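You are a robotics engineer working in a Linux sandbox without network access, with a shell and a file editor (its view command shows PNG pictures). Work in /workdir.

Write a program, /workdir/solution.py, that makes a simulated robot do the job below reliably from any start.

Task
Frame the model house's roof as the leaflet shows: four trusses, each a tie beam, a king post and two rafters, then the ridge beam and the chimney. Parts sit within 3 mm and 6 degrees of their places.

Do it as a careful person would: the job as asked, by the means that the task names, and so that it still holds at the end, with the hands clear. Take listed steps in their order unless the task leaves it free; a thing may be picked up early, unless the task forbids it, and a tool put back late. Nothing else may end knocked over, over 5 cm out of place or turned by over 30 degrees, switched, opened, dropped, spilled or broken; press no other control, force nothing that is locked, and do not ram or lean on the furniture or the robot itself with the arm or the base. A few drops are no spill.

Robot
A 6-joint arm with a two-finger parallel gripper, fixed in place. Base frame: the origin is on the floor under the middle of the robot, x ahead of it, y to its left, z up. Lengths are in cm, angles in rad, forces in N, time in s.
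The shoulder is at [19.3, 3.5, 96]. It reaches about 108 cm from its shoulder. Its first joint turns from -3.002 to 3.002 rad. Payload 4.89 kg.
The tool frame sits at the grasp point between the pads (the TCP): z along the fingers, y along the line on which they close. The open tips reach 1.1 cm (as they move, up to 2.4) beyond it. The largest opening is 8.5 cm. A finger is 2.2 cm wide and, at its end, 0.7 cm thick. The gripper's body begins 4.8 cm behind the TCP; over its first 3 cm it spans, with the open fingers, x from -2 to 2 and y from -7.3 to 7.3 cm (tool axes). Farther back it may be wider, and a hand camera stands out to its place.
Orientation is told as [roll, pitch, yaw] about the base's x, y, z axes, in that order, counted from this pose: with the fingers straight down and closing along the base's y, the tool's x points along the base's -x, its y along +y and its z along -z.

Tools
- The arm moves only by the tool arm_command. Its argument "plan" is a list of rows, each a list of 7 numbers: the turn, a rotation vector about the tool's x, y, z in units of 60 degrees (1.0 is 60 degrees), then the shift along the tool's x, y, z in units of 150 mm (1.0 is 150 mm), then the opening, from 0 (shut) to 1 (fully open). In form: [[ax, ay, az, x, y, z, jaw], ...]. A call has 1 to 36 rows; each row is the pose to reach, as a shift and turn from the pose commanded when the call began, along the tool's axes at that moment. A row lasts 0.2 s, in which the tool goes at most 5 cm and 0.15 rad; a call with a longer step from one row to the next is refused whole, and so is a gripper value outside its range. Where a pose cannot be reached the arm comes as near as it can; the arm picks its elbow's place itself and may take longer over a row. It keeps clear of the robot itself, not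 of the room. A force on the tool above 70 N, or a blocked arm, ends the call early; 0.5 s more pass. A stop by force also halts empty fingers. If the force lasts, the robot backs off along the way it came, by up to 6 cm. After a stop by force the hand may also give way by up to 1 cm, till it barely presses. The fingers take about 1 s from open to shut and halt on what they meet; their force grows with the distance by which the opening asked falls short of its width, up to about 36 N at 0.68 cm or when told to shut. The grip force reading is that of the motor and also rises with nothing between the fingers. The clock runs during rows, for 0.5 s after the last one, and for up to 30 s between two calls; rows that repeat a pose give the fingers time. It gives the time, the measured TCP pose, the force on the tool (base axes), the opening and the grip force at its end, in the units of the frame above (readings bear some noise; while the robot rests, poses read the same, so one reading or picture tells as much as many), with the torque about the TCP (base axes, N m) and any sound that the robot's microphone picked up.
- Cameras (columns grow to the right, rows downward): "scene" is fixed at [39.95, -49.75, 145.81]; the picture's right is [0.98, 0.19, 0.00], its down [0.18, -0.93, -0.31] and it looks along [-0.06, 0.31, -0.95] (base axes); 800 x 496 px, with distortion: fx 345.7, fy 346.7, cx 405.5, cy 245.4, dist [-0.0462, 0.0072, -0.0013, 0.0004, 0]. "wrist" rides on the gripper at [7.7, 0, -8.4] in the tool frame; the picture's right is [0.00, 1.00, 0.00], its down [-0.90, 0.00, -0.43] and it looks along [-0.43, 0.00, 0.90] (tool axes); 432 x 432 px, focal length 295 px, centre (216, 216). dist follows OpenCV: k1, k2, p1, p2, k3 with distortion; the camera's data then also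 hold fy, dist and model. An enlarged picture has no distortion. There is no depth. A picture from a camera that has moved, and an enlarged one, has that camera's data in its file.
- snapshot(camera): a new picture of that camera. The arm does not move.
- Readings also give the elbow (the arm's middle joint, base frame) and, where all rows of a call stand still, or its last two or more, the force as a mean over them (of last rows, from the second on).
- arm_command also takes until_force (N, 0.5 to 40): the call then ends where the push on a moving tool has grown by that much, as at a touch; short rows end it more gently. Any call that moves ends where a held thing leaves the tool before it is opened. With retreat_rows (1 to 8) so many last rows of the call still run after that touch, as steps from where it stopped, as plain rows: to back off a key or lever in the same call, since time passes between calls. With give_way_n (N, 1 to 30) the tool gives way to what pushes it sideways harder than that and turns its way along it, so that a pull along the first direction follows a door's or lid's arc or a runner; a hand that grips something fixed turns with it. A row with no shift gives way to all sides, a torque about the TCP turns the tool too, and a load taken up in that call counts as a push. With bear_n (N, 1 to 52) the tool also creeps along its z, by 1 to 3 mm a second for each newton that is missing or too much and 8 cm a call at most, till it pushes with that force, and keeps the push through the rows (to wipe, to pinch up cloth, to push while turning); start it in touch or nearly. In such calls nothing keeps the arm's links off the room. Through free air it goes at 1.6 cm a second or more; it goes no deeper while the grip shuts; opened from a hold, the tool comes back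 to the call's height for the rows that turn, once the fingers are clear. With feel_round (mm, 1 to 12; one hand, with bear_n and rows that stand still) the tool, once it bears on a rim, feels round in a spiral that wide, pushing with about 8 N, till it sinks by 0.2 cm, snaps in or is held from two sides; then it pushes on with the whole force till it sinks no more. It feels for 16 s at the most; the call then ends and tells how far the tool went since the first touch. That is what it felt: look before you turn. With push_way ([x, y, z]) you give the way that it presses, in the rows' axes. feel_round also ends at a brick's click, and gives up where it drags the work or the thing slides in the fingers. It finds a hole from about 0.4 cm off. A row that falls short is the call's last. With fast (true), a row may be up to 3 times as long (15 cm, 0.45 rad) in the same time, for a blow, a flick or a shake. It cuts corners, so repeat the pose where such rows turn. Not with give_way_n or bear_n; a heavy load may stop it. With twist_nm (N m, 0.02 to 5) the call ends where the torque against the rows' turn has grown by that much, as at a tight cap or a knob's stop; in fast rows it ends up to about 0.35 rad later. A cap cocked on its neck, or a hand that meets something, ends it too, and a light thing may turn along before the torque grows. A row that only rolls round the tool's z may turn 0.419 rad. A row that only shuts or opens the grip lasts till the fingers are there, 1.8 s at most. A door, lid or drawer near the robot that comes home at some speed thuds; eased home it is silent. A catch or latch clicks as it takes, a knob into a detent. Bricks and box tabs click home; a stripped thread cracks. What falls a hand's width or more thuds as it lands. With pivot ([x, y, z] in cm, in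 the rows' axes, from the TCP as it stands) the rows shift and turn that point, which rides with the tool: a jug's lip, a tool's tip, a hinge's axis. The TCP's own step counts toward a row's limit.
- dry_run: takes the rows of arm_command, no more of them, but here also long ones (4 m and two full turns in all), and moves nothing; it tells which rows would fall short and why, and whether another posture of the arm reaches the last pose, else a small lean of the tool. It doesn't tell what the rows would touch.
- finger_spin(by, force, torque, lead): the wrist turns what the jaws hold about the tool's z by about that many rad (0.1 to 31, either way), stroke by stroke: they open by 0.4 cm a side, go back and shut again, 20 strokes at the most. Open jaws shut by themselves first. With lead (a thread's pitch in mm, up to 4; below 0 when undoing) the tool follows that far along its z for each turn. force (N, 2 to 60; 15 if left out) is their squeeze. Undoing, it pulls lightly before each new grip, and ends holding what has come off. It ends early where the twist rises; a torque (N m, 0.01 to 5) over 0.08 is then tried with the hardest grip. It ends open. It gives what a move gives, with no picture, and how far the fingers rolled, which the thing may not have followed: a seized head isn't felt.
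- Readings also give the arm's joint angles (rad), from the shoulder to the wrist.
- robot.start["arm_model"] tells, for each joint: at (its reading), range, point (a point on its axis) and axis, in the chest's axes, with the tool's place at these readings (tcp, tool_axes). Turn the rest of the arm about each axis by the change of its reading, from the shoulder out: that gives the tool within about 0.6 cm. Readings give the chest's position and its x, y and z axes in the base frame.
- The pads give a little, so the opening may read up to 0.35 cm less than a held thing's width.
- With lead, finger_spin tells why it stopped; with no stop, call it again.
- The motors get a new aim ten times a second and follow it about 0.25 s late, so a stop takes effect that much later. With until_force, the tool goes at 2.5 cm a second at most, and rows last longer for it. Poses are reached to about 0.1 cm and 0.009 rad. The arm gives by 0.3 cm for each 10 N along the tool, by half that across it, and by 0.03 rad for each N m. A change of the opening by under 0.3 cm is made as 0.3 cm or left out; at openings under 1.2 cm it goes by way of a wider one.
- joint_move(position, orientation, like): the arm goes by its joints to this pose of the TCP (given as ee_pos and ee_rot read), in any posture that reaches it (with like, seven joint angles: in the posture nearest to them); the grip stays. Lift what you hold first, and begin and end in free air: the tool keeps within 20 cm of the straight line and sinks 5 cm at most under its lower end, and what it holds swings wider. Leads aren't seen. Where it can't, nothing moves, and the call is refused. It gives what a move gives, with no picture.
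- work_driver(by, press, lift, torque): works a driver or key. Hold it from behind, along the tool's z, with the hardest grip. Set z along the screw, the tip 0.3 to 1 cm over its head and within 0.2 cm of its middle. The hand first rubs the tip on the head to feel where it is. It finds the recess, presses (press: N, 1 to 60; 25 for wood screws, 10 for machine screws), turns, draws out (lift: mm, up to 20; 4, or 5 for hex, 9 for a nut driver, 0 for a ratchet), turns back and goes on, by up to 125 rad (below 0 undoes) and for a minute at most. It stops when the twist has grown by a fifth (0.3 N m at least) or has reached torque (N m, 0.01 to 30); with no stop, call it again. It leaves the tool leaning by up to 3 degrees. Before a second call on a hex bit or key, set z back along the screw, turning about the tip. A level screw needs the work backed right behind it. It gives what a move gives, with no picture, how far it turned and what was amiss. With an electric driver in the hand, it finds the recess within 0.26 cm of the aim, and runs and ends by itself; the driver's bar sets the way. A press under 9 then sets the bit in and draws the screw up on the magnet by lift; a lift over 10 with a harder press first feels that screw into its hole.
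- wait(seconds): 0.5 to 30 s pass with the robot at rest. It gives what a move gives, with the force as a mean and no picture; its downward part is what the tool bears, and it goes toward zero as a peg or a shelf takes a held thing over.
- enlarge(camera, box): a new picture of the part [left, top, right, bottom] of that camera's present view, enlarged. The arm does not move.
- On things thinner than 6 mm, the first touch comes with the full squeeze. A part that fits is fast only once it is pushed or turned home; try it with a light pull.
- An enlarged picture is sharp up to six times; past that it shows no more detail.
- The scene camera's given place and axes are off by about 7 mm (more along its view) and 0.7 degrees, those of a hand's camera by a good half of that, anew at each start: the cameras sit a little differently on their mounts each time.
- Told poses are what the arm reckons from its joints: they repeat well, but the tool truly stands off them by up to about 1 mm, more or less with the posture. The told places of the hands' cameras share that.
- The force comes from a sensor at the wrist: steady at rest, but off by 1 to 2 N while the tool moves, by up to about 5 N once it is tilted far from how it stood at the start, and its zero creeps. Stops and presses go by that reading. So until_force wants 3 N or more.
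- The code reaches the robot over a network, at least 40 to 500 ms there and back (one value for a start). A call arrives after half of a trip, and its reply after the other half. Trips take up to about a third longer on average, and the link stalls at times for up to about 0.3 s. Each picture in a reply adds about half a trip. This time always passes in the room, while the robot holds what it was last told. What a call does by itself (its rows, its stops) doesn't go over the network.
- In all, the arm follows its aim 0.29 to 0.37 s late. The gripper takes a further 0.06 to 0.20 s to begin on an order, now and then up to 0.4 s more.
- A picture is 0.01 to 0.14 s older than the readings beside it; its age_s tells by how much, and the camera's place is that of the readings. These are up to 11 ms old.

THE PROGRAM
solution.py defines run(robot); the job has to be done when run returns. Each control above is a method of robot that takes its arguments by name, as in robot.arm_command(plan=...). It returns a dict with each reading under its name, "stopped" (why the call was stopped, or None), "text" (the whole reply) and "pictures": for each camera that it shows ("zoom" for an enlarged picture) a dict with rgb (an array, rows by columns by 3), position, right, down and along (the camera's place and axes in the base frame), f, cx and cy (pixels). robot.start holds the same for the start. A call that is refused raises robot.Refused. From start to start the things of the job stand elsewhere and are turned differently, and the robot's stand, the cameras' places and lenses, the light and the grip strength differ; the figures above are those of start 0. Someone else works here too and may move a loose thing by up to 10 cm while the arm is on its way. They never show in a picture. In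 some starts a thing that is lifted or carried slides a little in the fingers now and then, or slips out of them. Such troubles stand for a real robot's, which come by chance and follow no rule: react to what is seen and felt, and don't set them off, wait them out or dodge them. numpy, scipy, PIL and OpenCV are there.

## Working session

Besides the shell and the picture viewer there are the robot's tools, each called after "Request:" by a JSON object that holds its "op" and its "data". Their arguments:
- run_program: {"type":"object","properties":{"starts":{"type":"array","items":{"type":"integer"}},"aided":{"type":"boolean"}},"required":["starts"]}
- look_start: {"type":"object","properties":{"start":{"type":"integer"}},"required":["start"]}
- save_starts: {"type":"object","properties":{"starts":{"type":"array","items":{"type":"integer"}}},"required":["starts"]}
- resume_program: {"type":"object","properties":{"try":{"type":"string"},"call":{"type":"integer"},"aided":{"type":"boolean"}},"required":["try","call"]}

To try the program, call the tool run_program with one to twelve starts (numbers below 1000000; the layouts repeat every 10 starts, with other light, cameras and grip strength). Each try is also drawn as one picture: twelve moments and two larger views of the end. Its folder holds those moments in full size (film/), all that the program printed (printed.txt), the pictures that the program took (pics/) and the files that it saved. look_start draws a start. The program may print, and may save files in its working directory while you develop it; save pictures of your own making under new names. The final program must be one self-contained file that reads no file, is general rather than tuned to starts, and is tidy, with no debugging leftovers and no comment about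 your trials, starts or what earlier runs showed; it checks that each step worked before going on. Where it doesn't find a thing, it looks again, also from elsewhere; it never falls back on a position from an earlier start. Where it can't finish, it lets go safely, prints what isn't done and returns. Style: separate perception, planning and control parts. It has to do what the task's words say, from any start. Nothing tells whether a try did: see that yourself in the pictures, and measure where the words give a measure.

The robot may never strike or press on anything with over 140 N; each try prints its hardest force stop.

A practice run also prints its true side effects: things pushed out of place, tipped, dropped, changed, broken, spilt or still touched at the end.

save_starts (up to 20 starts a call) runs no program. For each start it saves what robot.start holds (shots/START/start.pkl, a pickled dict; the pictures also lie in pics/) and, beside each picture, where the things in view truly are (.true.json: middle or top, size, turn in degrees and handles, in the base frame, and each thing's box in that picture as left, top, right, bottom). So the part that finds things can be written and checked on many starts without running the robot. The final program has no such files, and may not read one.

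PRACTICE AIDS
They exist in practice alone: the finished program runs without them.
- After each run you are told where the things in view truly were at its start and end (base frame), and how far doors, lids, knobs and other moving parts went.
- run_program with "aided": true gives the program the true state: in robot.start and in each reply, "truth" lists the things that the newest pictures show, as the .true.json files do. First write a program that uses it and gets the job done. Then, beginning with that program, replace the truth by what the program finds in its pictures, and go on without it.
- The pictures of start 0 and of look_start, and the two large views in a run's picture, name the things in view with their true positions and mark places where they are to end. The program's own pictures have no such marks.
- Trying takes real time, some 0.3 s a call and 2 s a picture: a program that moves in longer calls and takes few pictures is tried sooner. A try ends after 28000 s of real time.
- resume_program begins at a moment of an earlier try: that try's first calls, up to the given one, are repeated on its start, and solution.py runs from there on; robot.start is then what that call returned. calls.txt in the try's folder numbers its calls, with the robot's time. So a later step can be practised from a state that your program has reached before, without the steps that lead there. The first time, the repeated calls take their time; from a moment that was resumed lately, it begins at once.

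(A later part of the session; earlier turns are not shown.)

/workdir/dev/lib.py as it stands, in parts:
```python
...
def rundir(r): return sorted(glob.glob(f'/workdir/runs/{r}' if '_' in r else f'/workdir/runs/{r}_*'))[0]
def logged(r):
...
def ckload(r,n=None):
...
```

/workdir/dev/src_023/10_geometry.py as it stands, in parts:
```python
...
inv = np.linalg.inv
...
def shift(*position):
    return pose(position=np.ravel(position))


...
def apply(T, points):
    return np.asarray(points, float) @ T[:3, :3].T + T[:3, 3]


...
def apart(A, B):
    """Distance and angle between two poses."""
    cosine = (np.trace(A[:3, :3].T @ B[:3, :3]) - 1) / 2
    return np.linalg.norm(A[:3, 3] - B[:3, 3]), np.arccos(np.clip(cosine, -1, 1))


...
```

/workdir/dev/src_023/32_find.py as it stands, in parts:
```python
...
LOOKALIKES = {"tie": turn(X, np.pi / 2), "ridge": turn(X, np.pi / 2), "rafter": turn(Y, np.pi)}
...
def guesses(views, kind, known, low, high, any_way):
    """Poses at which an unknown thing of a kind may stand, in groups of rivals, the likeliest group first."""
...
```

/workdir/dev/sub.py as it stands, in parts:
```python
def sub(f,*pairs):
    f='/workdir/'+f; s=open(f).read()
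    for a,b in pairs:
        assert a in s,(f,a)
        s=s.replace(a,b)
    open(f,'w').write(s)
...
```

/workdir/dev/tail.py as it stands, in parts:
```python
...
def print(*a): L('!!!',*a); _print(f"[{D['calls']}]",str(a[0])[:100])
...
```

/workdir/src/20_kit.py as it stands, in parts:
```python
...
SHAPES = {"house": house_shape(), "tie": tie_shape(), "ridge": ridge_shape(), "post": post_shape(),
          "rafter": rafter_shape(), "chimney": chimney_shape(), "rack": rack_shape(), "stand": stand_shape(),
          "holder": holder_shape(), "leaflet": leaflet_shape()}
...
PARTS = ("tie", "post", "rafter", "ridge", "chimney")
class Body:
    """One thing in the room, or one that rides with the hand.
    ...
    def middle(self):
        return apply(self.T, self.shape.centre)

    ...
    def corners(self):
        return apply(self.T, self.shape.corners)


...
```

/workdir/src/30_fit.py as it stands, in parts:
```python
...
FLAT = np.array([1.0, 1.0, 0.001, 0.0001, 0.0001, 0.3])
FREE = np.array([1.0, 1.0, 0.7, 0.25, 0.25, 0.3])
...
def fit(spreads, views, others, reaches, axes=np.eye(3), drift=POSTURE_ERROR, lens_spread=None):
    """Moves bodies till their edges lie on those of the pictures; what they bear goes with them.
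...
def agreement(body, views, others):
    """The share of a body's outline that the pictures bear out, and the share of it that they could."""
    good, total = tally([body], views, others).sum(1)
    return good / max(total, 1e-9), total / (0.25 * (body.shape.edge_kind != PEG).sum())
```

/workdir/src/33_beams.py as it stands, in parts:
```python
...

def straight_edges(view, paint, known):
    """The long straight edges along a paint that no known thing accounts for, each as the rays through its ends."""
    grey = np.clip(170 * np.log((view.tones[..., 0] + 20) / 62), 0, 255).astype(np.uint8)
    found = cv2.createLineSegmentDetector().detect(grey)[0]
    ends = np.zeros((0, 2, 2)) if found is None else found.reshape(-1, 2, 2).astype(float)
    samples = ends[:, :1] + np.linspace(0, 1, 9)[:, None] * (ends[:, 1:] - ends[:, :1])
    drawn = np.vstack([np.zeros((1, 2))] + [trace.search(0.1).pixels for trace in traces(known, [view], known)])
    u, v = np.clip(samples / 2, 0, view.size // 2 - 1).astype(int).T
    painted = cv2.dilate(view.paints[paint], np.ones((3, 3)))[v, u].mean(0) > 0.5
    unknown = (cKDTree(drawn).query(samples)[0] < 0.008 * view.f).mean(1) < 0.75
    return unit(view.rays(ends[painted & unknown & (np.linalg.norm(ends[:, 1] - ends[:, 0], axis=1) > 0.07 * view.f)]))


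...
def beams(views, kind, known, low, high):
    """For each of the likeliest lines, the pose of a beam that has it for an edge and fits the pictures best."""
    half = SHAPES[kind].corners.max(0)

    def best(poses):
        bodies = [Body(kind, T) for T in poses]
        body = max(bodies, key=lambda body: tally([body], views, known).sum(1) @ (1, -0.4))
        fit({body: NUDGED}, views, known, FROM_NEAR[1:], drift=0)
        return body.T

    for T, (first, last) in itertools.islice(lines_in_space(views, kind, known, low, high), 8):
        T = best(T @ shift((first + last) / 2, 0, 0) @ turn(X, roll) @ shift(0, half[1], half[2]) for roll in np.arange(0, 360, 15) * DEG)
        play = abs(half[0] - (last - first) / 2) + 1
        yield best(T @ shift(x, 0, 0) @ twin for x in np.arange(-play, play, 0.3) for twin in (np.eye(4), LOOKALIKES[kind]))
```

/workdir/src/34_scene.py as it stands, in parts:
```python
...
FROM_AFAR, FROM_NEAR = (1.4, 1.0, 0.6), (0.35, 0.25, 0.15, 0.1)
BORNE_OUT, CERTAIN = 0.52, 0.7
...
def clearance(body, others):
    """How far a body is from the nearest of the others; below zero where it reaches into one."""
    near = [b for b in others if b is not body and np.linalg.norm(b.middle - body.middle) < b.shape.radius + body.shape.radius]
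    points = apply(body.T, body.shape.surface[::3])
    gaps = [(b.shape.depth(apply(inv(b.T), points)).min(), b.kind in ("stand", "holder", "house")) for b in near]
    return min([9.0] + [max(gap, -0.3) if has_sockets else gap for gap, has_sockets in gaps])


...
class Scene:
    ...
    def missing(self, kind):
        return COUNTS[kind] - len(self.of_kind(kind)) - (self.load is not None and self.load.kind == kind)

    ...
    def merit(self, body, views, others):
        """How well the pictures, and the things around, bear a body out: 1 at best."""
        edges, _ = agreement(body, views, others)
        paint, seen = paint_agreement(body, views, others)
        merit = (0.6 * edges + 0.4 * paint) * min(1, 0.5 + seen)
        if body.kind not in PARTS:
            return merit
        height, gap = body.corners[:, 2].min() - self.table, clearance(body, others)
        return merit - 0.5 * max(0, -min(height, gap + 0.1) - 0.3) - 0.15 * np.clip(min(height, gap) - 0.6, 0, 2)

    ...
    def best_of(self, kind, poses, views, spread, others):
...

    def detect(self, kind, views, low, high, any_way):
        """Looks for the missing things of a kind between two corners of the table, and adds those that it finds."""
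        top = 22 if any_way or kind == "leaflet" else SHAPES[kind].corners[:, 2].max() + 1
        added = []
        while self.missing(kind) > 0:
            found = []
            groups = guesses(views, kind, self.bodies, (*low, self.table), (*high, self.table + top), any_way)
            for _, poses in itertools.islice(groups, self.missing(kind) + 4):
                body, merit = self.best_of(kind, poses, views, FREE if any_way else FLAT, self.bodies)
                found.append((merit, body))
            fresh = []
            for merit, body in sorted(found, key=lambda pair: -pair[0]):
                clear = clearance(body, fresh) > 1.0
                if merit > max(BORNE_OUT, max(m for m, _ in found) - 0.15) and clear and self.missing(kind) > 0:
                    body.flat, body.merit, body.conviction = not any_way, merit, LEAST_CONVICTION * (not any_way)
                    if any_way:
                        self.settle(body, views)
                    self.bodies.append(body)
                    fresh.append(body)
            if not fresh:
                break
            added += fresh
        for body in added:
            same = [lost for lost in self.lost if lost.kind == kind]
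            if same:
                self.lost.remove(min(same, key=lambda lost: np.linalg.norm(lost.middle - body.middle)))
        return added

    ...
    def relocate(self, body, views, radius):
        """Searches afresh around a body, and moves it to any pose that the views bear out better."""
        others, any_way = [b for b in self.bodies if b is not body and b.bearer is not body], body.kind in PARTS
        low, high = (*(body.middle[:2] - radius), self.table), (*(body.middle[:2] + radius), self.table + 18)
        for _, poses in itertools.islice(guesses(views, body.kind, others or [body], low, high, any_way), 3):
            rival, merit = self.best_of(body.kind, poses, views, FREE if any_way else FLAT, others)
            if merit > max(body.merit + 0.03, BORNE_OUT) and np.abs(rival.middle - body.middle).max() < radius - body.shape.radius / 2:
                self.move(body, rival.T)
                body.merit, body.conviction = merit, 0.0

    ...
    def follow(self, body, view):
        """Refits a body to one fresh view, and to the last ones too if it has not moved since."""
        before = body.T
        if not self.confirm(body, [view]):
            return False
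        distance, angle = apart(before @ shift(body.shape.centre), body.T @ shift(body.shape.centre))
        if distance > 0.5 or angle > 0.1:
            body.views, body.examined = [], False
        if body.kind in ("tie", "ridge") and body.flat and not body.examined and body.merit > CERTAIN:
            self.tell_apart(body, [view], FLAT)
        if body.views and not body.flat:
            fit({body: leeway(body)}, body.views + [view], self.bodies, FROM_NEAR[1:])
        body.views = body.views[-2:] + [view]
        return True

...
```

```bash
cd /workdir && cat src/20_kit.py src/32_find.py
```

```text
# ======================================================================================================
# The kit: what its pieces look like, how they can rest and where they belong
# ======================================================================================================

TRUSS_Y = (-9.0, -3.0, 3.0, 9.0)
BASE_TOP, WALL_X, WALL_TOP, WALL_DOWEL_TOP = 1.2, 9.2, 5.2, 7.7
TIE_TOP, RIDGE_HEIGHT = WALL_TOP + 1.4, 1.7
SOCKET_X, SOCKET_TOP, HOLDER_TOP, SOCKET_DEPTH = -12.4, 3.2, 2.0, 2.0
POST_TENON, POST_ARM_TOP, POST_ARM_X, POST_TOP = 1.2, 4.75, 1.8, 8.5
POST_PITCH, STAND_TOP, RACK_PLATE = 4.7, 1.8, 0.6
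RAFTER_END, RAFTER_TOP, RAFTER_BLOCK = 4.775, 2.6, 1.6
FOOT_KNEE, HEAD_KNEE = RAFTER_END - 2.1, -RAFTER_END + 1.85
FOOT_HOLE, HEAD_HOLE = RAFTER_END - 1.2, -RAFTER_END + 0.95
RAFTER_RISE = 2 * RAFTER_TOP - RAFTER_BLOCK
RAFTER_SLOPE = np.arctan2(RAFTER_RISE, FOOT_KNEE - HEAD_KNEE)
CHIMNEY_TENON = 1.95
LEAFLET_DEPTH = 14.6


def dowel(x, y, z0, z1, radius=0.27):
    return rings(x, y, [(radius, z0), (radius, z1 - 0.2), (radius - 0.1, z1)])


def round_hole(x, z, side, radius=0.32):
    return rings(x, 0, [(radius, z)], 16), side * Z


def square_hole(x, z, side, half):
    return np.array([(x + a * half, b * half, z) for a, b in ((-1, -1), (1, -1), (1, 1), (-1, 1))]), side * Z


def house_shape():
    """Origin on the table midway between the walls; the chimney's socket lies towards -x."""
    walls = [box(x - 0.8, x + 0.8, -10.5, 10.5, BASE_TOP, WALL_TOP) for x in (-WALL_X, WALL_X)]
    socket = box(SOCKET_X - 1.7, SOCKET_X + 1.7, -2.2, 2.2, BASE_TOP, SOCKET_TOP)
    dowels = [dowel(x, y, WALL_TOP, WALL_DOWEL_TOP) for x in (-WALL_X, WALL_X) for y in TRUSS_Y]
    return Shape([box(-15, 11.5, -11.5, 11.5, 0, BASE_TOP), *walls, socket], dowels,
                 [square_hole(SOCKET_X, SOCKET_TOP, 1, 0.84)], 0.37)


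def tie_shape():
    rims = [rim for s in (1, -1) for rim in (round_hole(-WALL_X, 0.7 * s, s, 0.31), round_hole(WALL_X, 0.7 * s, s, 0.31),
                                             square_hole(0, 0.7 * s, s, 0.41))]
    return Shape([box(-10.4, 10.4, -0.7, 0.7, -0.7, 0.7)], rims=rims, spacing=0.37)


def ridge_shape():
    rims = [round_hole(x, RIDGE_HEIGHT / 2 * s, s, 0.33) for s in (1, -1) for x in TRUSS_Y]
    return Shape([box(-10.8, 10.8, -0.75, 0.75, -RIDGE_HEIGHT / 2, RIDGE_HEIGHT / 2)], rims=rims, spacing=0.37)


def post_shape():
    """Origin at the end of the tenon; the arms reach along x."""
    arms = [prism([(0.74 * s, 2.8), (2.7 * s, 4.1), (2.7 * s, POST_ARM_TOP), (0.74 * s, POST_ARM_TOP)], 0.7)
            for s in (-1, 1)]
    dowels = [dowel(0, 0, POST_TOP, 9.8)] + [dowel(s * POST_ARM_X, 0, POST_ARM_TOP, 5.92) for s in (-1, 1)]
    return Shape([box(-0.74, 0.74, -0.7, 0.7, POST_TENON, POST_TOP), *arms,
                  box(-0.38, 0.38, -0.38, 0.38, 0, POST_TENON)], dowels)


def rafter_shape():
    """Origin in the middle; the foot, which is the longer block, lies towards +x and -z."""
    low, high, block = -RAFTER_TOP, RAFTER_TOP, RAFTER_BLOCK
    bar = prism([(FOOT_KNEE, low), (FOOT_KNEE, low + block), (HEAD_KNEE, high), (HEAD_KNEE, high - block)], 0.7)
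    rims = [round_hole(FOOT_HOLE, low, -1), round_hole(FOOT_HOLE, low + block, 1),
            round_hole(HEAD_HOLE, high, 1), round_hole(HEAD_HOLE, high - block, -1)]
    return Shape([box(FOOT_KNEE, RAFTER_END, -0.7, 0.7, low, low + block), bar,
                  box(-RAFTER_END, HEAD_KNEE, -0.7, 0.7, high - block, high)], rims=rims, spacing=0.19)


def chimney_shape():
    """Origin at the end of the tenon; the broad sides face along x."""
    return Shape([box(-1.38, 1.38, -1.78, 1.78, CHIMNEY_TENON, 12.45), box(-1.6, 1.6, -2, 2, 12.45, 13),
                  box(-0.8, 0.8, -0.8, 0.8, 0, CHIMNEY_TENON)])


def rack_shape():
    pins = [dowel(x, (i - 1.5) * POST_PITCH, z, z + 0.6, 0.2) for i in range(4) for x, z in ((-3.4, RACK_PLATE), (3.95, 4.2))]
    return Shape([box(-5.03, 5.9, -9.5, 9.5, 0, RACK_PLATE), box(3.16, 4.75, -9.5, 9.5, RACK_PLATE, 4.2)], pins, spacing=0.37)


def stand_shape():
    return Shape([box(-3, 3, -9.5, 9.5, 0, 0.4), box(-2, 2, -9.5, 9.5, 0.4, STAND_TOP)], spacing=0.37)


def holder_shape():
    return Shape([box(-2.2, 2.2, -2.2, 2.2, 0, HOLDER_TOP)], rims=[square_hole(0, HOLDER_TOP, 1, 0.87)])


def leaflet_shape():
    """Origin in the middle of the lower edge; the sheet leans towards +x."""
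    sheet = prism([(0, 0.3), (0.3, 0.15), (LEAFLET_DEPTH + 0.3, 27.85), (LEAFLET_DEPTH, 28)], 21)
    return Shape([sheet, box(0.4, LEAFLET_DEPTH, -21, 21, 0, 0.3)], spacing=0.8)


SHAPES = {"house": house_shape(), "tie": tie_shape(), "ridge": ridge_shape(), "post": post_shape(),
          "rafter": rafter_shape(), "chimney": chimney_shape(), "rack": rack_shape(), "stand": stand_shape(),
          "holder": holder_shape(), "leaflet": leaflet_shape()}
COUNTS = {"house": 1, "leaflet": 1, "chimney": 1, "post": 4, "stand": 1, "rack": 2, "holder": 1, "tie": 4, "ridge": 1,
          "rafter": 8}
PARTS = ("tie", "post", "rafter", "ridge", "chimney")


class Body:
    """One thing in the room, or one that rides with the hand.

    A built-in part has the house as its bearer. Conviction is how much the pictures so far favour the way round
    that a part is taken to be; stays are the poses in which it has been set down on its way.
    """

    def __init__(self, kind, T, shape=None, rides=False):
        self.kind, self.T, self.shape, self.rides = kind, T, shape or SHAPES[kind], rides
        self.flat, self.merit, self.bearer = True, 1.0, None
        self.sunk, self.examined, self.views = 0.0, False, []
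        self.conviction, self.stays = 0.0, []

    def at(self, T):
        """A copy that stands elsewhere."""
        other = copy.copy(self)
        other.T = T
        return other

    @property
    def middle(self):
        return apply(self.T, self.shape.centre)

    @property
    def corners(self):
        return apply(self.T, self.shape.corners)


HALF_TURNS = [turn(axis, np.pi) for axis in (Z, X, Y)]
SYMMETRIES = {"tie": HALF_TURNS, "ridge": HALF_TURNS, "post": HALF_TURNS[:1], "chimney": HALF_TURNS[:1], "rafter": []}


class Place:
    """Where a part belongs, in the house's frame.

    The part goes down onto its pegs or into its hole by the depth; till then it keeps off its neighbours by the berth.
    Joints are (point, the place of what it meets there).
    """

    def __init__(self, name, kind, T, depth, joints=(), berth=np.zeros(3)):
        self.name, self.kind, self.depth, self.joints, self.berth = name, kind, depth, joints, berth
        self.T, self.poses = T, [T] + [T @ S for S in SYMMETRIES[kind]]


def leaflet_steps():
    """The places to be filled, step by step."""
    foot_z = TIE_TOP - POST_TENON
    ties = [Place(f"tie beam {n}", "tie", shift(0, y, TIE_TOP - 0.7), WALL_DOWEL_TOP - WALL_TOP)
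            for n, y in enumerate(TRUSS_Y, 1)]
    posts = [Place(f"king post {n}", "post", shift(0, y, foot_z), POST_TENON, [((0, y, TIE_TOP), tie)])
             for n, (y, tie) in enumerate(zip(TRUSS_Y, ties), 1)]
    rafters = [[Place(f"rafter {n} on the {name} side", "rafter",
                      shift(side * (WALL_X - FOOT_HOLE), y, TIE_TOP + RAFTER_TOP) @ turn(Z, np.pi * (side < 0)), 1.2,
                      [((side * WALL_X, y, TIE_TOP), None), ((side * POST_ARM_X, y, foot_z + POST_ARM_TOP + 1), post)],
                      0.4 * side * X)
                for n, (y, post) in enumerate(zip(TRUSS_Y, posts), 1)] for side, name in ((-1, "chimney's"), (1, "far"))]
    ridge = Place("ridge beam", "ridge", shift(0, 0, foot_z + POST_TOP + RIDGE_HEIGHT / 2) @ turn(Z, np.pi / 2), 1.3,
                  [((0, y, foot_z + POST_TOP + 1), post) for y, post in zip(TRUSS_Y, posts)])
    chimney = Place("chimney", "chimney", shift(SOCKET_X, 0, SOCKET_TOP - CHIMNEY_TENON), CHIMNEY_TENON)
    return [ties, posts, *rafters, [ridge], [chimney]]


STEPS = leaflet_steps()
# How each part stands in a square socket, counted from the middle of the socket's floor.
STANDING = {"rafter": [turn(Y, -s * np.pi / 2) @ shift(s * RAFTER_END, 0, -s * (RAFTER_TOP - RAFTER_BLOCK / 2)) for s in (1, -1)],
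            "tie": [turn(Y, -s * np.pi / 2) @ shift(s * 10.4, 0, 0) for s in (1, -1)],
            "ridge": [], "post": [np.eye(4)], "chimney": [np.eye(4)]}
# How far a rafter that stands on its foot or on its head leans over, in the holder and in the house's tighter socket.
LEANS = {("rafter", "holder"): (1.8 * DEG, 4.9 * DEG), ("rafter", "house"): (0.4 * DEG, 3.4 * DEG)}


# The hand, in the tool frame

PAD_THICKNESS = 0.1


def fingertip(gap):
    """How far the tips reach beyond the TCP."""
    return min(2.4, 1.1 + np.sqrt(5.715 ** 2 - (gap / 2 - 0.46) ** 2) - 4.28)


def hand_boxes(gap):
    """Boxes that enclose the hand, as (pose, half sizes); those of the fingers stand on the +y side only."""
    def upright(x, y0, y1, z0, z1):
        return shift(0, (y0 + y1) / 2, (z0 + z1) / 2), np.array([x, (y1 - y0) / 2, (z1 - z0) / 2])

    def link(a, b, x, radius):
        a, b = np.r_[0, a], np.r_[0, b]
        return frame(np.cross(b - a, X), b - a, (a + b) / 2), np.array([x, radius, np.linalg.norm(b - a) / 2 + 0.7 * radius])

    side, tip = gap / 2, fingertip(gap)
    swing = np.arctan2(3.76, 4.3) - np.arcsin((side - 0.46) / 5.715)
    knuckle = (3.06 + 3.15 * np.cos(swing) + 0.41 * np.sin(swing), -8.32 + 3.15 * np.sin(swing) - 0.41 * np.cos(swing))
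    heel, root = (side + 2.55, tip - 5.05), (side + 0.8, tip - 4.45)
    return [upright(1.1, side, side + 0.7, tip - 3.8, tip), upright(1.0, side + 0.7, side + 1.35, tip - 4.4, tip - 0.7),
            link(root, heel, 1.35, 0.65), link(heel, knuckle, 1.4, 0.7), link((1.27, -7.67), root, 1.95, 0.6),
            upright(2.0, -4.0, 4.0, -7.8, -4.8), upright(3.8, -4.3, 4.3, -14.2, -7.4),
            (shift(8.2, 0, -9.5) @ turn(Y, -0.445), np.array([1.8, 1.8, 1.5])),
            (shift(-5.0, 0, -9.6), np.array([1.9, 1.9, 2.1])),
            (shift(5.4, 0, -11.0) @ turn(Y, -0.445), np.array([2.2, 0.7, 0.7]))]


@functools.lru_cache(None)
def hand_shape(gap, margin=0.1):
    corners = [apply(T, box(*np.outer(half + margin, (-1, 1)).ravel())) for T, half in hand_boxes(gap)[:6]]
    return Shape(corners + [points * (1, -1, 1) for points in corners[:5]], spacing=0.5)


def pads_shape(gap):
    """The two fingertips, with only the straight edges that frame their black gripping faces."""
    tip = fingertip(gap)
    shape = Shape([box(-1.1, 1.1, s * gap / 2, s * (gap / 2 + 0.7), tip - 3.8, tip) for s in (-1, 1)], spacing=0.1)
    x, y, z = shape.edge_points.T
    kept = (np.abs(y) < gap / 2 + 0.01) & (z > tip - 3.3) & ((np.abs(x) < 0.7) | (z < tip - 0.4))
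    y += PAD_THICKNESS * np.sign(y) * (x > 1.09)
    shape.keep_edges(kept)
    return shape


# ======================================================================================================
# Perception: finding things by their colour
# ======================================================================================================

# Logarithms of red over green, green over blue and brightness, each against the table's; and their spreads.
PAINTS = {"grey": ((0.0, 0.0, -0.1), (0.04, 0.05, 0.22)), "white": ((0.04, 0.09, 0.6), (0.04, 0.06, 0.2)),
          "pale": ((0.13, 0.29, 0.5), (0.035, 0.07, 0.35)), "tan": ((0.26, 0.36, 0.1), (0.04, 0.07, 0.35)),
          "red": ((0.51, 0.41, -0.25), (0.06, 0.07, 0.35)), "brick": ((0.58, 0.22, -0.6), (0.08, 0.05, 0.35)),
          "dark": ((0.3, 0.25, -0.85), (0.08, 0.08, 0.25)), "black": ((0.0, 0.05, -0.9), (0.08, 0.08, 0.3))}
# For each kind: its own paint, the paints of what may be in front of it, and the fineness of the search in cm.
LOOKS = {"house": ("pale", (), 1.0), "leaflet": ("white", ("pale", "tan", "red", "brick", "dark"), 1.5),
         "chimney": ("brick", ("white",), 0.5), "post": ("dark", ("tan",), 0.4), "stand": ("tan", ("dark",), 0.5),
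         "rack": ("tan", ("red",), 0.7), "holder": ("tan", ("red",), 0.4), "tie": ("pale", (), 0.45),
         "ridge": ("white", (), 0.45), "rafter": ("red", (), 0.4), "pads": ("black", (), 0)}
TWO_TONED = ("house", "leaflet", "chimney")
ALSO_PAINTED = {"house": ("white", "tan"), "leaflet": tuple(PAINTS), "chimney": ("red", "dark", "white"),
                "post": ("brick", "red", "tan"), "stand": ("pale",), "rack": ("pale", "dark"),
                "holder": ("pale", "dark"), "tie": ("white", "tan"), "ridge": (), "rafter": ("brick", "dark", "tan"),
                "hand": tuple(PAINTS)}
LONG_AXIS = {"tie": X, "ridge": X, "post": Z, "chimney": Z, "rafter": unit((FOOT_HOLE - HEAD_HOLE, 0, -RAFTER_RISE))}
LOOKALIKES = {"tie": turn(X, np.pi / 2), "ridge": turn(X, np.pi / 2), "rafter": turn(Y, np.pi)}


def log_colours(rgb):
    red, green, blue = np.moveaxis(np.log(np.asarray(rgb, np.float32) + 4), -1, 0)
    return np.stack([red - green, green - blue, green], -1)


def table_colour(views):
    """The table is the least yellow of the broad, evenly lit stretches below the hand."""
    colours = np.vstack([log_colours(cv2.blur(view.rgb, (5, 5))[:260:4, ::4]).reshape(-1, 3) for view in views])
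    colours = colours[np.abs(colours[:, 2] - np.median(colours[:, 2])) < 0.5]
    warmth = colours[:, 0] + colours[:, 1]
    return np.median(colours[warmth < np.percentile(warmth, 25)], axis=0)


def paint_shares(rgb, table):
    """For every second pixel, how likely each paint is."""
    colours = log_colours(cv2.GaussianBlur(rgb, (0, 0), 0.8)[::2, ::2]) - table
    bare = (np.abs(colours) < (0.04, 0.05, 0.4)).all(-1)
    colours[..., 2] -= np.median(colours[bare, 2]) if bare.mean() > 0.1 else 0
    likely = np.array([(1 + (((colours - mean) / spread) ** 2).sum(-1) / 8) ** -5.5 for mean, spread in PAINTS.values()])
    return dict(zip(PAINTS, (likely / (likely.sum(0) + 1e-4)).astype(np.float32)))


def sketch(view, body):
    """The depth of a body at every second pixel of a view; infinite where it is not."""
    T = view.place(body)
    if body not in view.sketches or not np.array_equal(view.sketches[body][0], T):
        depths, back = np.full(view.size[::-1] // 2, np.inf, np.float32), inv(T)
        for k, corners in enumerate(body.shape.hulls):
            pixels, depth = view.project(apply(T, corners))
            (u0, v0), (u1, v1) = np.clip([pixels.min(0) / 2, pixels.max(0) / 2 + 1], 0, view.size // 2).astype(int)
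            if u1 > u0 and v1 > v0 and depth.max() > 1:
                rays = view.rays(2.0 * np.stack(np.meshgrid(np.arange(u0, u1), np.arange(v0, v1)), -1)) @ back[:3, :3].T
                window = depths[v0:v1, u0:u1]
                np.minimum(window, body.shape.meet(k, apply(back, view.T[:3, 3]), rays), out=window)
        view.sketches[body] = T.copy(), depths if np.isfinite(depths).any() else None
    return view.sketches[body][1]


def votes(view, kind, known):
    """Pixel by pixel: how much speaks for an unknown thing of a kind, and the depth at which known things begin."""
    paint, in_front, _ = LOOKS[kind]
    shares = view.paints
    nearest, explained = np.full_like(shares[paint], 999), np.zeros(shares[paint].shape, np.uint8)
    for body in (*known, *view.riders):
        depths = sketch(view, body) if body.kind != "pads" else None
        if depths is not None:
            nearest = np.minimum(nearest, depths)
            if paint in ALSO_PAINTED[body.kind] or paint == LOOKS[body.kind][0]:
                explained |= np.isfinite(depths)
    share = shares[paint]
    if kind == "ridge":
        width = int(2 * view.f / (view.T[2, 3] - known[0].T[2, 3])) + 2
        share = cv2.morphologyEx(share, cv2.MORPH_TOPHAT, np.ones((width, width)))
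    against = 1 - share - 0.8 * sum(shares[other] for other in in_front)
    return share * (1 - cv2.dilate(explained, np.ones((3, 3)))) - 1.3 * against, cv2.erode(nearest, np.ones((3, 3)))


class Volume:
    """A grid of cells over the table that holds the views' mean vote for an unknown thing in each."""

    def __init__(self, views, kind, known, low, high):
        self.cell, self.low = LOOKS[kind][2], np.array(low, float)
        nx, ny, nz = np.ceil((high - self.low) / self.cell).astype(int) + 1
        total, count = np.zeros((2, nz, ny, nx), np.float32)
        for view in views:
            vote, nearest = votes(view, kind, known)
            blur = max(0.3, self.cell * view.f / np.linalg.norm(view.T[2, 3] - low[2]) / 5)
            layers = np.dstack([cv2.GaussianBlur(vote, (0, 0), blur), nearest])
            lens = np.array([[view.f / 2, 0, view.centre[0] / 2], [0, view.f / 2, view.centre[1] / 2], [0, 0, 1]])
            matrix = lens @ (inv(view.T) @ pose(self.cell * np.eye(3), self.low))[:3]
            slant = (matrix[2, 0] * np.arange(nx) + matrix[2, 1] * np.arange(ny)[:, None]).astype(np.float32)
            for level in range(nz):
                plane = np.column_stack([matrix[:, :2], matrix[:, 3] + level * matrix[:, 2]])
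                warped = cv2.warpPerspective(layers, plane, (int(nx), int(ny)), flags=cv2.INTER_NEAREST | cv2.WARP_INVERSE_MAP)
                depth = slant + np.float32(plane[2, 2])
                seen = (depth > 3) & (depth < warped[..., 1] + 1.5 * self.cell)
                total[level] += warped[..., 0] * seen
                count[level] += seen
        self.values = total / (count + 0.4)

    def best(self, cells, attitudes, probes, ring, count):
        """The best poses that put a body's middle in one of the cells, turned by one of the attitudes."""
        pad = int(np.linalg.norm(ring, axis=1).max() / self.cell) + 2
        values = np.pad(self.values, ((1, 1), (pad, pad), (pad, pad)))
        values[0] = -1
        strides = np.array([1, values.shape[2], values.shape[1] * values.shape[2]])
        weights = np.r_[np.full(len(probes), 1 / len(probes)), np.full(len(ring), -0.3 / len(ring))].astype(np.float32)
        offsets = np.round(np.vstack([probes, ring]) @ attitudes.transpose(0, 2, 1) / self.cell) @ strides
        offsets, starts = offsets.T.astype(np.int32), ((cells + (pad, pad, 1)) @ strides).astype(np.int32)
        score = sum(values.take(starts[:, None] + offsets[k], mode="clip") for k in range(4)).ravel() * weights[0]
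        pairs, done = np.arange(len(score)), 4
        for keep, upto in ((150000, 14), (15000, len(weights)), (count, len(weights))):
            if len(pairs) > keep:
                kept = np.argpartition(-score, keep)[:keep]
                pairs, score = pairs[kept], score[kept]
            where, how = np.divmod(pairs, len(attitudes))
            for k in range(done, upto):
                score += weights[k] * values.take(starts[where] + offsets[k, how], mode="clip")
            done = upto
        order = np.argsort(-score)
        return score[order], attitudes[how[order]], self.low + self.cell * cells[where[order]]


@functools.lru_cache(None)
def probes_of(kind):
    """Points, counted from its middle, where a thing shows its own paint; and points around it that do not."""
    shape, cell = SHAPES[kind], LOOKS[kind][2]
    low, high = shape.corners.min(0), shape.corners.max(0)
    cloud = np.random.default_rng(0).uniform(low - 2.5 * cell, high + 2.5 * cell, (60000, 3))
    depth = shape.depth(cloud)
    inside, around = depth < -min(0.2, cell / 2), (depth > 1.3 * cell) & (depth < 2 * cell)
    x, y, z = cloud.T
    if kind == "house":
        inside &= (z < BASE_TOP) & ((np.abs(x) < WALL_X - 2.5) | (x < SOCKET_X) & (np.abs(y) > 4))
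        around = around & (z > 0) & (z < BASE_TOP) | (depth < 0) & (z > WALL_TOP - 1)
    elif kind == "leaflet":
        inside, around = (depth < 0) & (z > 1) & (z < 18), (depth > 2) & (z > 0) & (z < 1) & (x < 0)
    elif kind == "chimney":
        inside &= (z > CHIMNEY_TENON) & (z < 9)
        around &= z < 9
    elif kind not in PARTS:
        inside &= (np.hypot(x, y) > 1.5) | (kind != "holder")
        around &= (z > 0) & (z < high[2])
    return scattered(cloud[inside], 48) - shape.centre, scattered(cloud[around], 48) - shape.centre


@functools.lru_cache(None)
def attitudes_of(kind, any_way):
    """The ways in which a thing may be turned: as it was laid out, or any way at all."""
    step = min(10 * DEG, 1.5 * LOOKS[kind][2] / SHAPES[kind].radius)
    yaws = np.array([turn(Z, yaw)[:3, :3] for yaw in np.arange(0, 2 * np.pi, step)])
    if not any_way:
        return yaws[:len(yaws) // (1 if kind in ("house", "rack", "leaflet") else 2) + 1]
    axis = LONG_AXIS[kind]
    level = inv(frame(Y, axis) @ turn(Y, -np.pi / 2))
    rolls = {"rafter": np.arange(0, 360, 22.5), "post": np.arange(0, 180, 22.5), "chimney": (0, 45, 90, 135)}.get(kind, (0,))
    pitches = np.arange(0, 60 * DEG, 1.3 * step)
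    pitches = np.r_[pitches, -pitches[1:] if axis is Z else [], [] if kind == "rafter" else -np.pi / 2]
    return np.vstack([yaws @ (turn(Y, pitch) @ turn(X, roll * DEG) @ level)[:3, :3] for pitch in pitches for roll in rolls])


def guesses(views, kind, known, low, high, any_way):
    """Poses at which an unknown thing of a kind may stand, in groups of rivals, the likeliest group first."""
    shape, (probes, ring) = SHAPES[kind], probes_of(kind)
    volume = Volume(views, kind, known, low, high)
    levels = np.arange(len(volume.values))
    if not any_way and kind != "house":
        levels = np.round([(shape.centre[2] - shape.corners[:, 2].min() + RACK_PLATE * (kind == "post")) / volume.cell]).astype(int)
    size = 2 * int(min(shape.radius / 2, 1 if kind in LONG_AXIS else 9) / volume.cell) + 1
    height = 0 if any_way else int(np.round(np.median(probes[:, 2]) / volume.cell))
    levels = levels[(levels + height >= 0) & (levels + height < len(volume.values))]
    promise = np.array([cv2.blur(np.maximum(volume.values[level + height], 0), (size, size)) for level in levels])
    promise -= 0.01 * volume.cell * levels[:, None, None] * any_way
    attitudes = attitudes_of(kind, any_way)
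    first = np.argsort(-promise, axis=None)[:min((promise > 0.08).sum(), 8000000 // len(attitudes))]
    if not len(first):
        return
    z, y, x = np.unravel_index(first, promise.shape)
    scores, turns, middles = volume.best(np.column_stack([x, y, levels[z]]), attitudes, probes, ring, 4000)
    points = probes[:24] @ turns.transpose(0, 2, 1) + middles[:, None]
    left = scores > 0.2
    while left.any():
        leader = left.argmax()
        distance = np.linalg.norm(middles - middles[leader], axis=1)
        rivals, group = np.flatnonzero(left & (distance < 2.5) & (scores > 0.7 * scores[leader])), []
        while len(rivals) and len(group) < (6 if any_way else 3):
            group.append(pose(turns[rivals[0]], middles[rivals[0]]) @ shift(-shape.centre))
            taken = cKDTree(probes @ turns[rivals[0]].T + middles[rivals[0]])
            rivals = rivals[taken.query(points[rivals])[0].max(1) > 0.2 * shape.radius ** 0.5 + 2 * volume.cell]
        yield scores[leader], group
        left &= distance > 2.5
```

```bash
cd /workdir && export OMP_NUM_THREADS=1 OPENBLAS_NUM_THREADS=1 && cat dev/sub.py && python3 - <<'E'
import sys; sys.path.insert(0,'dev')
from sub import *
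sub('src/34_scene.py',
('''    def detect(self, kind, views, low, high, any_way):
        """Looks for the missing things of a kind between two corners of the table, and adds those that it finds."""
        top = 22 if any_way or kind == "leaflet" else SHAPES[kind].corners[:, 2].max() + 1
        added = []
        while self.missing(kind) > 0:
            found = []
            groups = guesses(views, kind, self.bodies, (*low, self.table), (*high, self.table + top), any_way)
            for _, poses in itertools.islice(groups, self.missing(kind) + 4):
                body, merit = self.best_of(kind, poses, views, FREE if any_way else FLAT, self.bodies)
                found.append((merit, body))
            fresh = []
            for merit, body in sorted(found, key=lambda pair: -pair[0]):
                clear = clearance(body, fresh) > 1.0
                if merit > max(BORNE_OUT, max(m for m, _ in found) - 0.15) and clear and self.missing(kind) > 0:
''','''    def candidates(self, kind, views, low, high, any_way, others, count):
        """What may be an unknown thing of a kind between two corners of the table: (body, merit), the best first."""
        top = 20 if any_way or kind == "leaflet" else SHAPES[kind].corners[:, 2].max() + 1
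        groups = guesses(views, kind, others or [self.house], (*low, self.table), (*high, self.table + top), any_way)
        found = [self.best_of(kind, poses, views, FREE if any_way else FLAT, others) for _, poses in itertools.islice(groups, count)]
        if any_way and kind in BEAMS:
            found += [(body, self.merit(body, views, others))
                      for body in beams(views[:7], kind, others, (*low, self.table + 1), (*high, self.table + top))]
        return sorted(found, key=lambda pair: -pair[1])

    def detect(self, kind, views, low, high, any_way):
        """Looks for the missing things of a kind between two corners of the table, and adds those that it finds."""
        added = []
        while self.missing(kind) > 0:
            found, fresh = self.candidates(kind, views, low, high, any_way, self.bodies, self.missing(kind) + 4), []
            for body, merit in found:
                if merit > max(BORNE_OUT, found[0][1] - 0.15) and clearance(body, fresh) > 1.0 and self.missing(kind) > 0:
'''),
('''        others, any_way = [b for b in self.bodies if b is not body and b.bearer is not body], body.kind in PARTS
        low, high = (*(body.middle[:2] - radius), self.table), (*(body.middle[:2] + radius), self.table + 18)
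        for _, poses in itertools.islice(guesses(views, body.kind, others or [body], low, high, any_way), 3):
            rival, merit = self.best_of(body.kind, poses, views, FREE if any_way else FLAT, others)
            if merit''','''        others, middle = [b for b in self.bodies if b is not body and b.bearer is not body], body.middle[:2]
        for rival, merit in self.candidates(body.kind, views, middle - radius, middle + radius, body.kind in PARTS, others, 3):
            if merit'''),
('''        merit = (0.6 * edges + 0.4 * paint) * min(1, 0.5 + seen)
''','''        if body.kind in BEAMS:
            paint = min(paint, 1.5 * edges)
        merit = (0.6 * edges + 0.4 * paint) * min(1, 0.5 + seen)
'''),
('''if body.kind in ("tie", "ridge") and body.flat''','''if body.kind in BEAMS and body.flat'''))
sub('src/20_kit.py',('''PARTS = ("tie", "post", "rafter", "ridge", "chimney")
''','''PARTS, BEAMS = ("tie", "post", "rafter", "ridge", "chimney"), ("tie", "ridge")
'''))
sub('src/33_beams.py',
('''    """For each of the likeliest lines, the pose of a beam that has it for an edge and fits the pictures best."""''',
 '''    """Beams that have one of the likeliest lines for an edge, and whose other edges the pictures bear out too."""'''),
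('''        yield best(T @ shift(x, 0, 0) @ twin for x in np.arange(-play, play, 0.3) for twin in (np.eye(4), LOOKALIKES[kind]))
''','''        body = Body(kind, best(T @ shift(x, 0, 0) @ twin for x in np.arange(-play, play, 0.3) for twin in (np.eye(4), LOOKALIKES[kind])))
        fit({body: FREE}, views, known, FROM_NEAR, drift=0)
        share, size = agreement(body, views, known)
        body.dbg = share, size
        if (share - 0.55) * size > LEAST_EVIDENCE * min(len(views), 3):
            yield body
'''),
('''def straight_edges(''','''LEAST_EVIDENCE = 0.18


def straight_edges('''))
E
cat > dev/t7.py <<'E'
# candidates on the views that followed each drop
exec(open('/workdir/dev/lib.py').read())
import re
LEAST_EVIDENCE=-9
for s in sys.argv[2:]:
    d,V=logged(s); L=open(rundir(s)+'/log.txt').read()
    for c in map(int,re.findall(r'\[(\d+) t=\d+\] DROP',L)):
        idx=[i for i,p in enumerate(d['log']) if c<int(p['name'].split()[0])<=c+30 and 'tour' in p['name']][:int(sys.argv[1])]
        if len(idx)<int(sys.argv[1]): continue
        b=ckload(s,c+1); sc=b.scene; views=[V(i)[0] for i in idx]; h=sc.lost[-1].middle[:2]
        t=time.time(); out=sc.candidates('tie',views,h-19,h+19,True,sc.bodies,5)
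        print(s[-2:],c,len(views),' | '.join('%.2f %s %s'%(m,'e%.2f z%.1f'%x.dbg if hasattr(x,'dbg') else 'PAINT e%.2f z%.1f'%agreement(x,views,sc.bodies),apply(inv(sc.house.T),x.middle).round(0).astype(int)) for x,m in [o for k,o in enumerate(out) if all(apart(o[0].T,p[0].T)[0]>.5 or hasattr(o[0],'dbg')!=hasattr(p[0],'dbg') for p in out[:k])][:4]),'%.1fs'%(time.time()-t),flush=True)
E
(python3 dev/t7.py 3 024_start50 024_start51 024_start52 024_start53 > /tmp/a.txt 2>&1 & python3 dev/t7.py 3 024_start54 024_start56 024_start57 024_start59 > /tmp/b.txt 2>&1; wait); cat /tmp/a.txt /tmp/b.txt
```

```text
def sub(f,*pairs):
    f='/workdir/'+f; s=open(f).read()
    for a,b in pairs:
        assert a in s,(f,a)
        s=s.replace(a,b)
    open(f,'w').write(s)
def between(f,a,b,new):
    f='/workdir/'+f; s=open(f).read(); i=s.index(a); j=s.index(b,i) if b else len(s)
    open(f,'w').write(s[:i]+new+s[j:])
50 49 3 0.88 e0.81 z4.8 [ 0 -9  8] | 0.40 e0.34 z3.9 [ 0 -8  7] | 0.31 e0.31 z3.8 [ -2 -10  10] | 0.30 e0.25 z3.7 [ -3 -10   6] 3.4s
50 107 3 0.86 PAINT e0.80 z4.1 [ 14 -12   1] | 0.85 e0.80 z4.1 [ 14 -12   1] | 0.82 e0.75 z4.1 [ 0 -9  8] | 0.64 PAINT e0.53 z3.9 [ 16 -12   1] 4.7s
50 120 3 0.93 e0.94 z5.0 [ 5 -7  7] | 0.57 e0.47 z3.6 [ 6 -6  6] | 0.51 e0.43 z3.9 [ 0 -7  5] | 0.41 e0.34 z4.0 [ 6 -7  9] 3.2s
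51 49 3 0.84 e0.80 z4.9 [-20   2   1] | 0.61 PAINT e0.51 z5.5 [-20   2   1] | 0.55 PAINT e0.46 z5.5 [-20   1   1] | 0.55 e0.45 z4.8 [-19   2   3] 4.6s
51 65 3 0.86 e0.87 z4.1 [-15  -1   4] | 0.69 PAINT e0.59 z4.2 [-15  -2   4] | 0.58 e0.53 z3.5 [-16  -1   4] | 0.52 e0.50 z1.1 [-16 -13  11] 3.3s
51 83 3 0.92 e0.88 z5.0 [-2 -8  6] | 0.54 e0.45 z3.6 [-2 -8  5] | 0.32 e0.27 z4.1 [ -2 -10   2] | -0.66 e0.23 z2.6 [-4 -8  5] 3.3s
52 77 3 0.92 e0.89 z5.1 [ 0 -3  6] | 0.72 e0.62 z2.2 [-1 -1  1] | 0.44 e0.39 z1.9 [-3 -7 14] | 0.42 e0.35 z3.0 [ 0 -1  4] 2.9s
52 135 3 0.87 e0.81 z4.6 [14 -9  4] | 0.69 PAINT e0.57 z5.1 [14 -9  4] | 0.62 PAINT e0.51 z4.5 [12 -7  5] | 0.61 PAINT e0.51 z4.4 [11 -7  6] 5.1s
53 57 3 0.87 e0.81 z5.0 [ 0 -9  8] | 0.42 e0.35 z4.4 [ 0 -8  6] | 0.29 e0.25 z1.3 [6 3 7] | -1.48 PAINT e0.06 z1.9 [-16  -7   2] 3.5s
54 78 3 0.94 e0.92 z4.4 [14  2  4] | 0.94 PAINT e0.92 z4.4 [14  2  4] | 0.67 PAINT e0.62 z4.2 [15  1  3] | 0.42 e0.35 z4.0 [13  1  6] 5.5s
54 97 3 0.93 e0.91 z5.3 [4 1 4] | 0.46 e0.44 z3.9 [ 4 -2  7] | 0.27 e0.22 z0.9 [  1 -14  14] | 0.24 e0.28 z3.2 [8 5 8] 3.8s
54 173 3 0.94 e0.92 z5.3 [0 3 7] | 0.49 e0.43 z1.7 [ 5  1 10] | 0.39 e0.43 z3.3 [ 0  2 11] | 0.12 e1.00 z0.1 [-12   3  16] 4.0s
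56 57 3 0.87 PAINT e0.87 z5.5 [16 -5  1] | 0.87 e0.86 z5.5 [16 -5  1] | 0.68 PAINT e0.57 z5.5 [16 -4  1] | 0.61 PAINT e0.52 z4.4 [15  0  1] 2.9s
56 70 3 0.85 e0.84 z5.5 [ 0 -7  6] | 0.49 e0.41 z3.4 [ 0 -7  2] | 0.42 e0.35 z4.0 [ 0 -8  5] | 0.41 e0.36 z4.7 [ 1 -7  8] 3.1s
56 300 3 0.85 e0.77 z4.2 [ 1 -6  7] | 0.53 e0.44 z3.2 [ 1 -7  6] | 0.47 e0.39 z3.3 [ 3 -6  7] | 0.45 e0.38 z2.7 [ 1 -5  4] 3.9s
57 61 3 0.91 e0.87 z4.0 [6 4 5] | 0.47 e0.39 z3.7 [8 2 8] | 0.42 PAINT e0.37 z1.2 [14  2 10] | 0.39 PAINT e0.33 z1.2 [13  3  9] 4.7s
57 129 3 0.93 e0.92 z4.8 [16 -3  5] | 0.91 e0.88 z5.2 [6 4 5] | 0.77 PAINT e0.68 z4.9 [16 -3  5] | 0.59 e0.50 z3.8 [6 4 7] 4.5s
57 146 3 0.92 e0.89 z3.9 [6 4 5] | 0.87 e0.88 z4.9 [ 6 -6  5] | -0.00 e0.25 z2.8 [ 5 -6 13] | -0.40 e0.52 z2.2 [0 4 2] 3.3s
57 233 3 0.85 e0.82 z3.4 [-1  9  2] | 0.80 e0.74 z3.6 [5 1 2] | 0.77 e0.84 z2.3 [ 7 -9  6] | 0.49 PAINT e0.41 z0.7 [16 -6 11] 3.7s
59 73 3 0.91 e0.89 z5.1 [ 2 -2  4] | 0.66 e0.55 z5.1 [ 2 -2  4] | 0.43 e0.36 z3.7 [ 0 -2  5] | 0.41 e0.34 z3.6 [ 3 -3  3] 3.6s
59 128 3 0.92 PAINT e0.88 z5.3 [19 -2  3] | 0.91 e0.88 z5.3 [19 -2  3] | 0.66 PAINT e0.55 z5.3 [18 -1  4] | 0.57 PAINT e0.53 z5.1 [21 -3  3] 4.4s
59 146 3 0.89 e0.82 z2.9 [18  0  4] | 0.87 e0.87 z5.0 [ 2 -2  4] | 0.64 PAINT e0.54 z3.8 [18  0  4] | 0.55 PAINT e0.46 z4.2 [15  0  5] 4.8s
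```

```bash
cd /workdir && export OMP_NUM_THREADS=1 OPENBLAS_NUM_THREADS=1 && python3 - <<'E'
import sys; sys.path.insert(0,'dev')
from sub import *
sub('src/33_beams.py',('''        body.dbg = share, size
''',''))
E
cat dev/build.sh; dev/build.sh dev/tail.py; python3 -c "import ast;ast.parse(open('solution.py').read())"; echo "dict(setbacks=12,upto=4,sab={'tie':.6},sabmax=3,sabat=(.3,1.0))" > dev/cfg.txt
```

```text
#!/bin/bash
# dev/build.sh [extra files]: joins the sources (and a development tail) into solution.py
cd /workdir && cat src/*.py "$@" > solution.py && python3 -c "import ast;ast.parse(open('solution.py').read())" && wc -l solution.py
2529 solution.py
```

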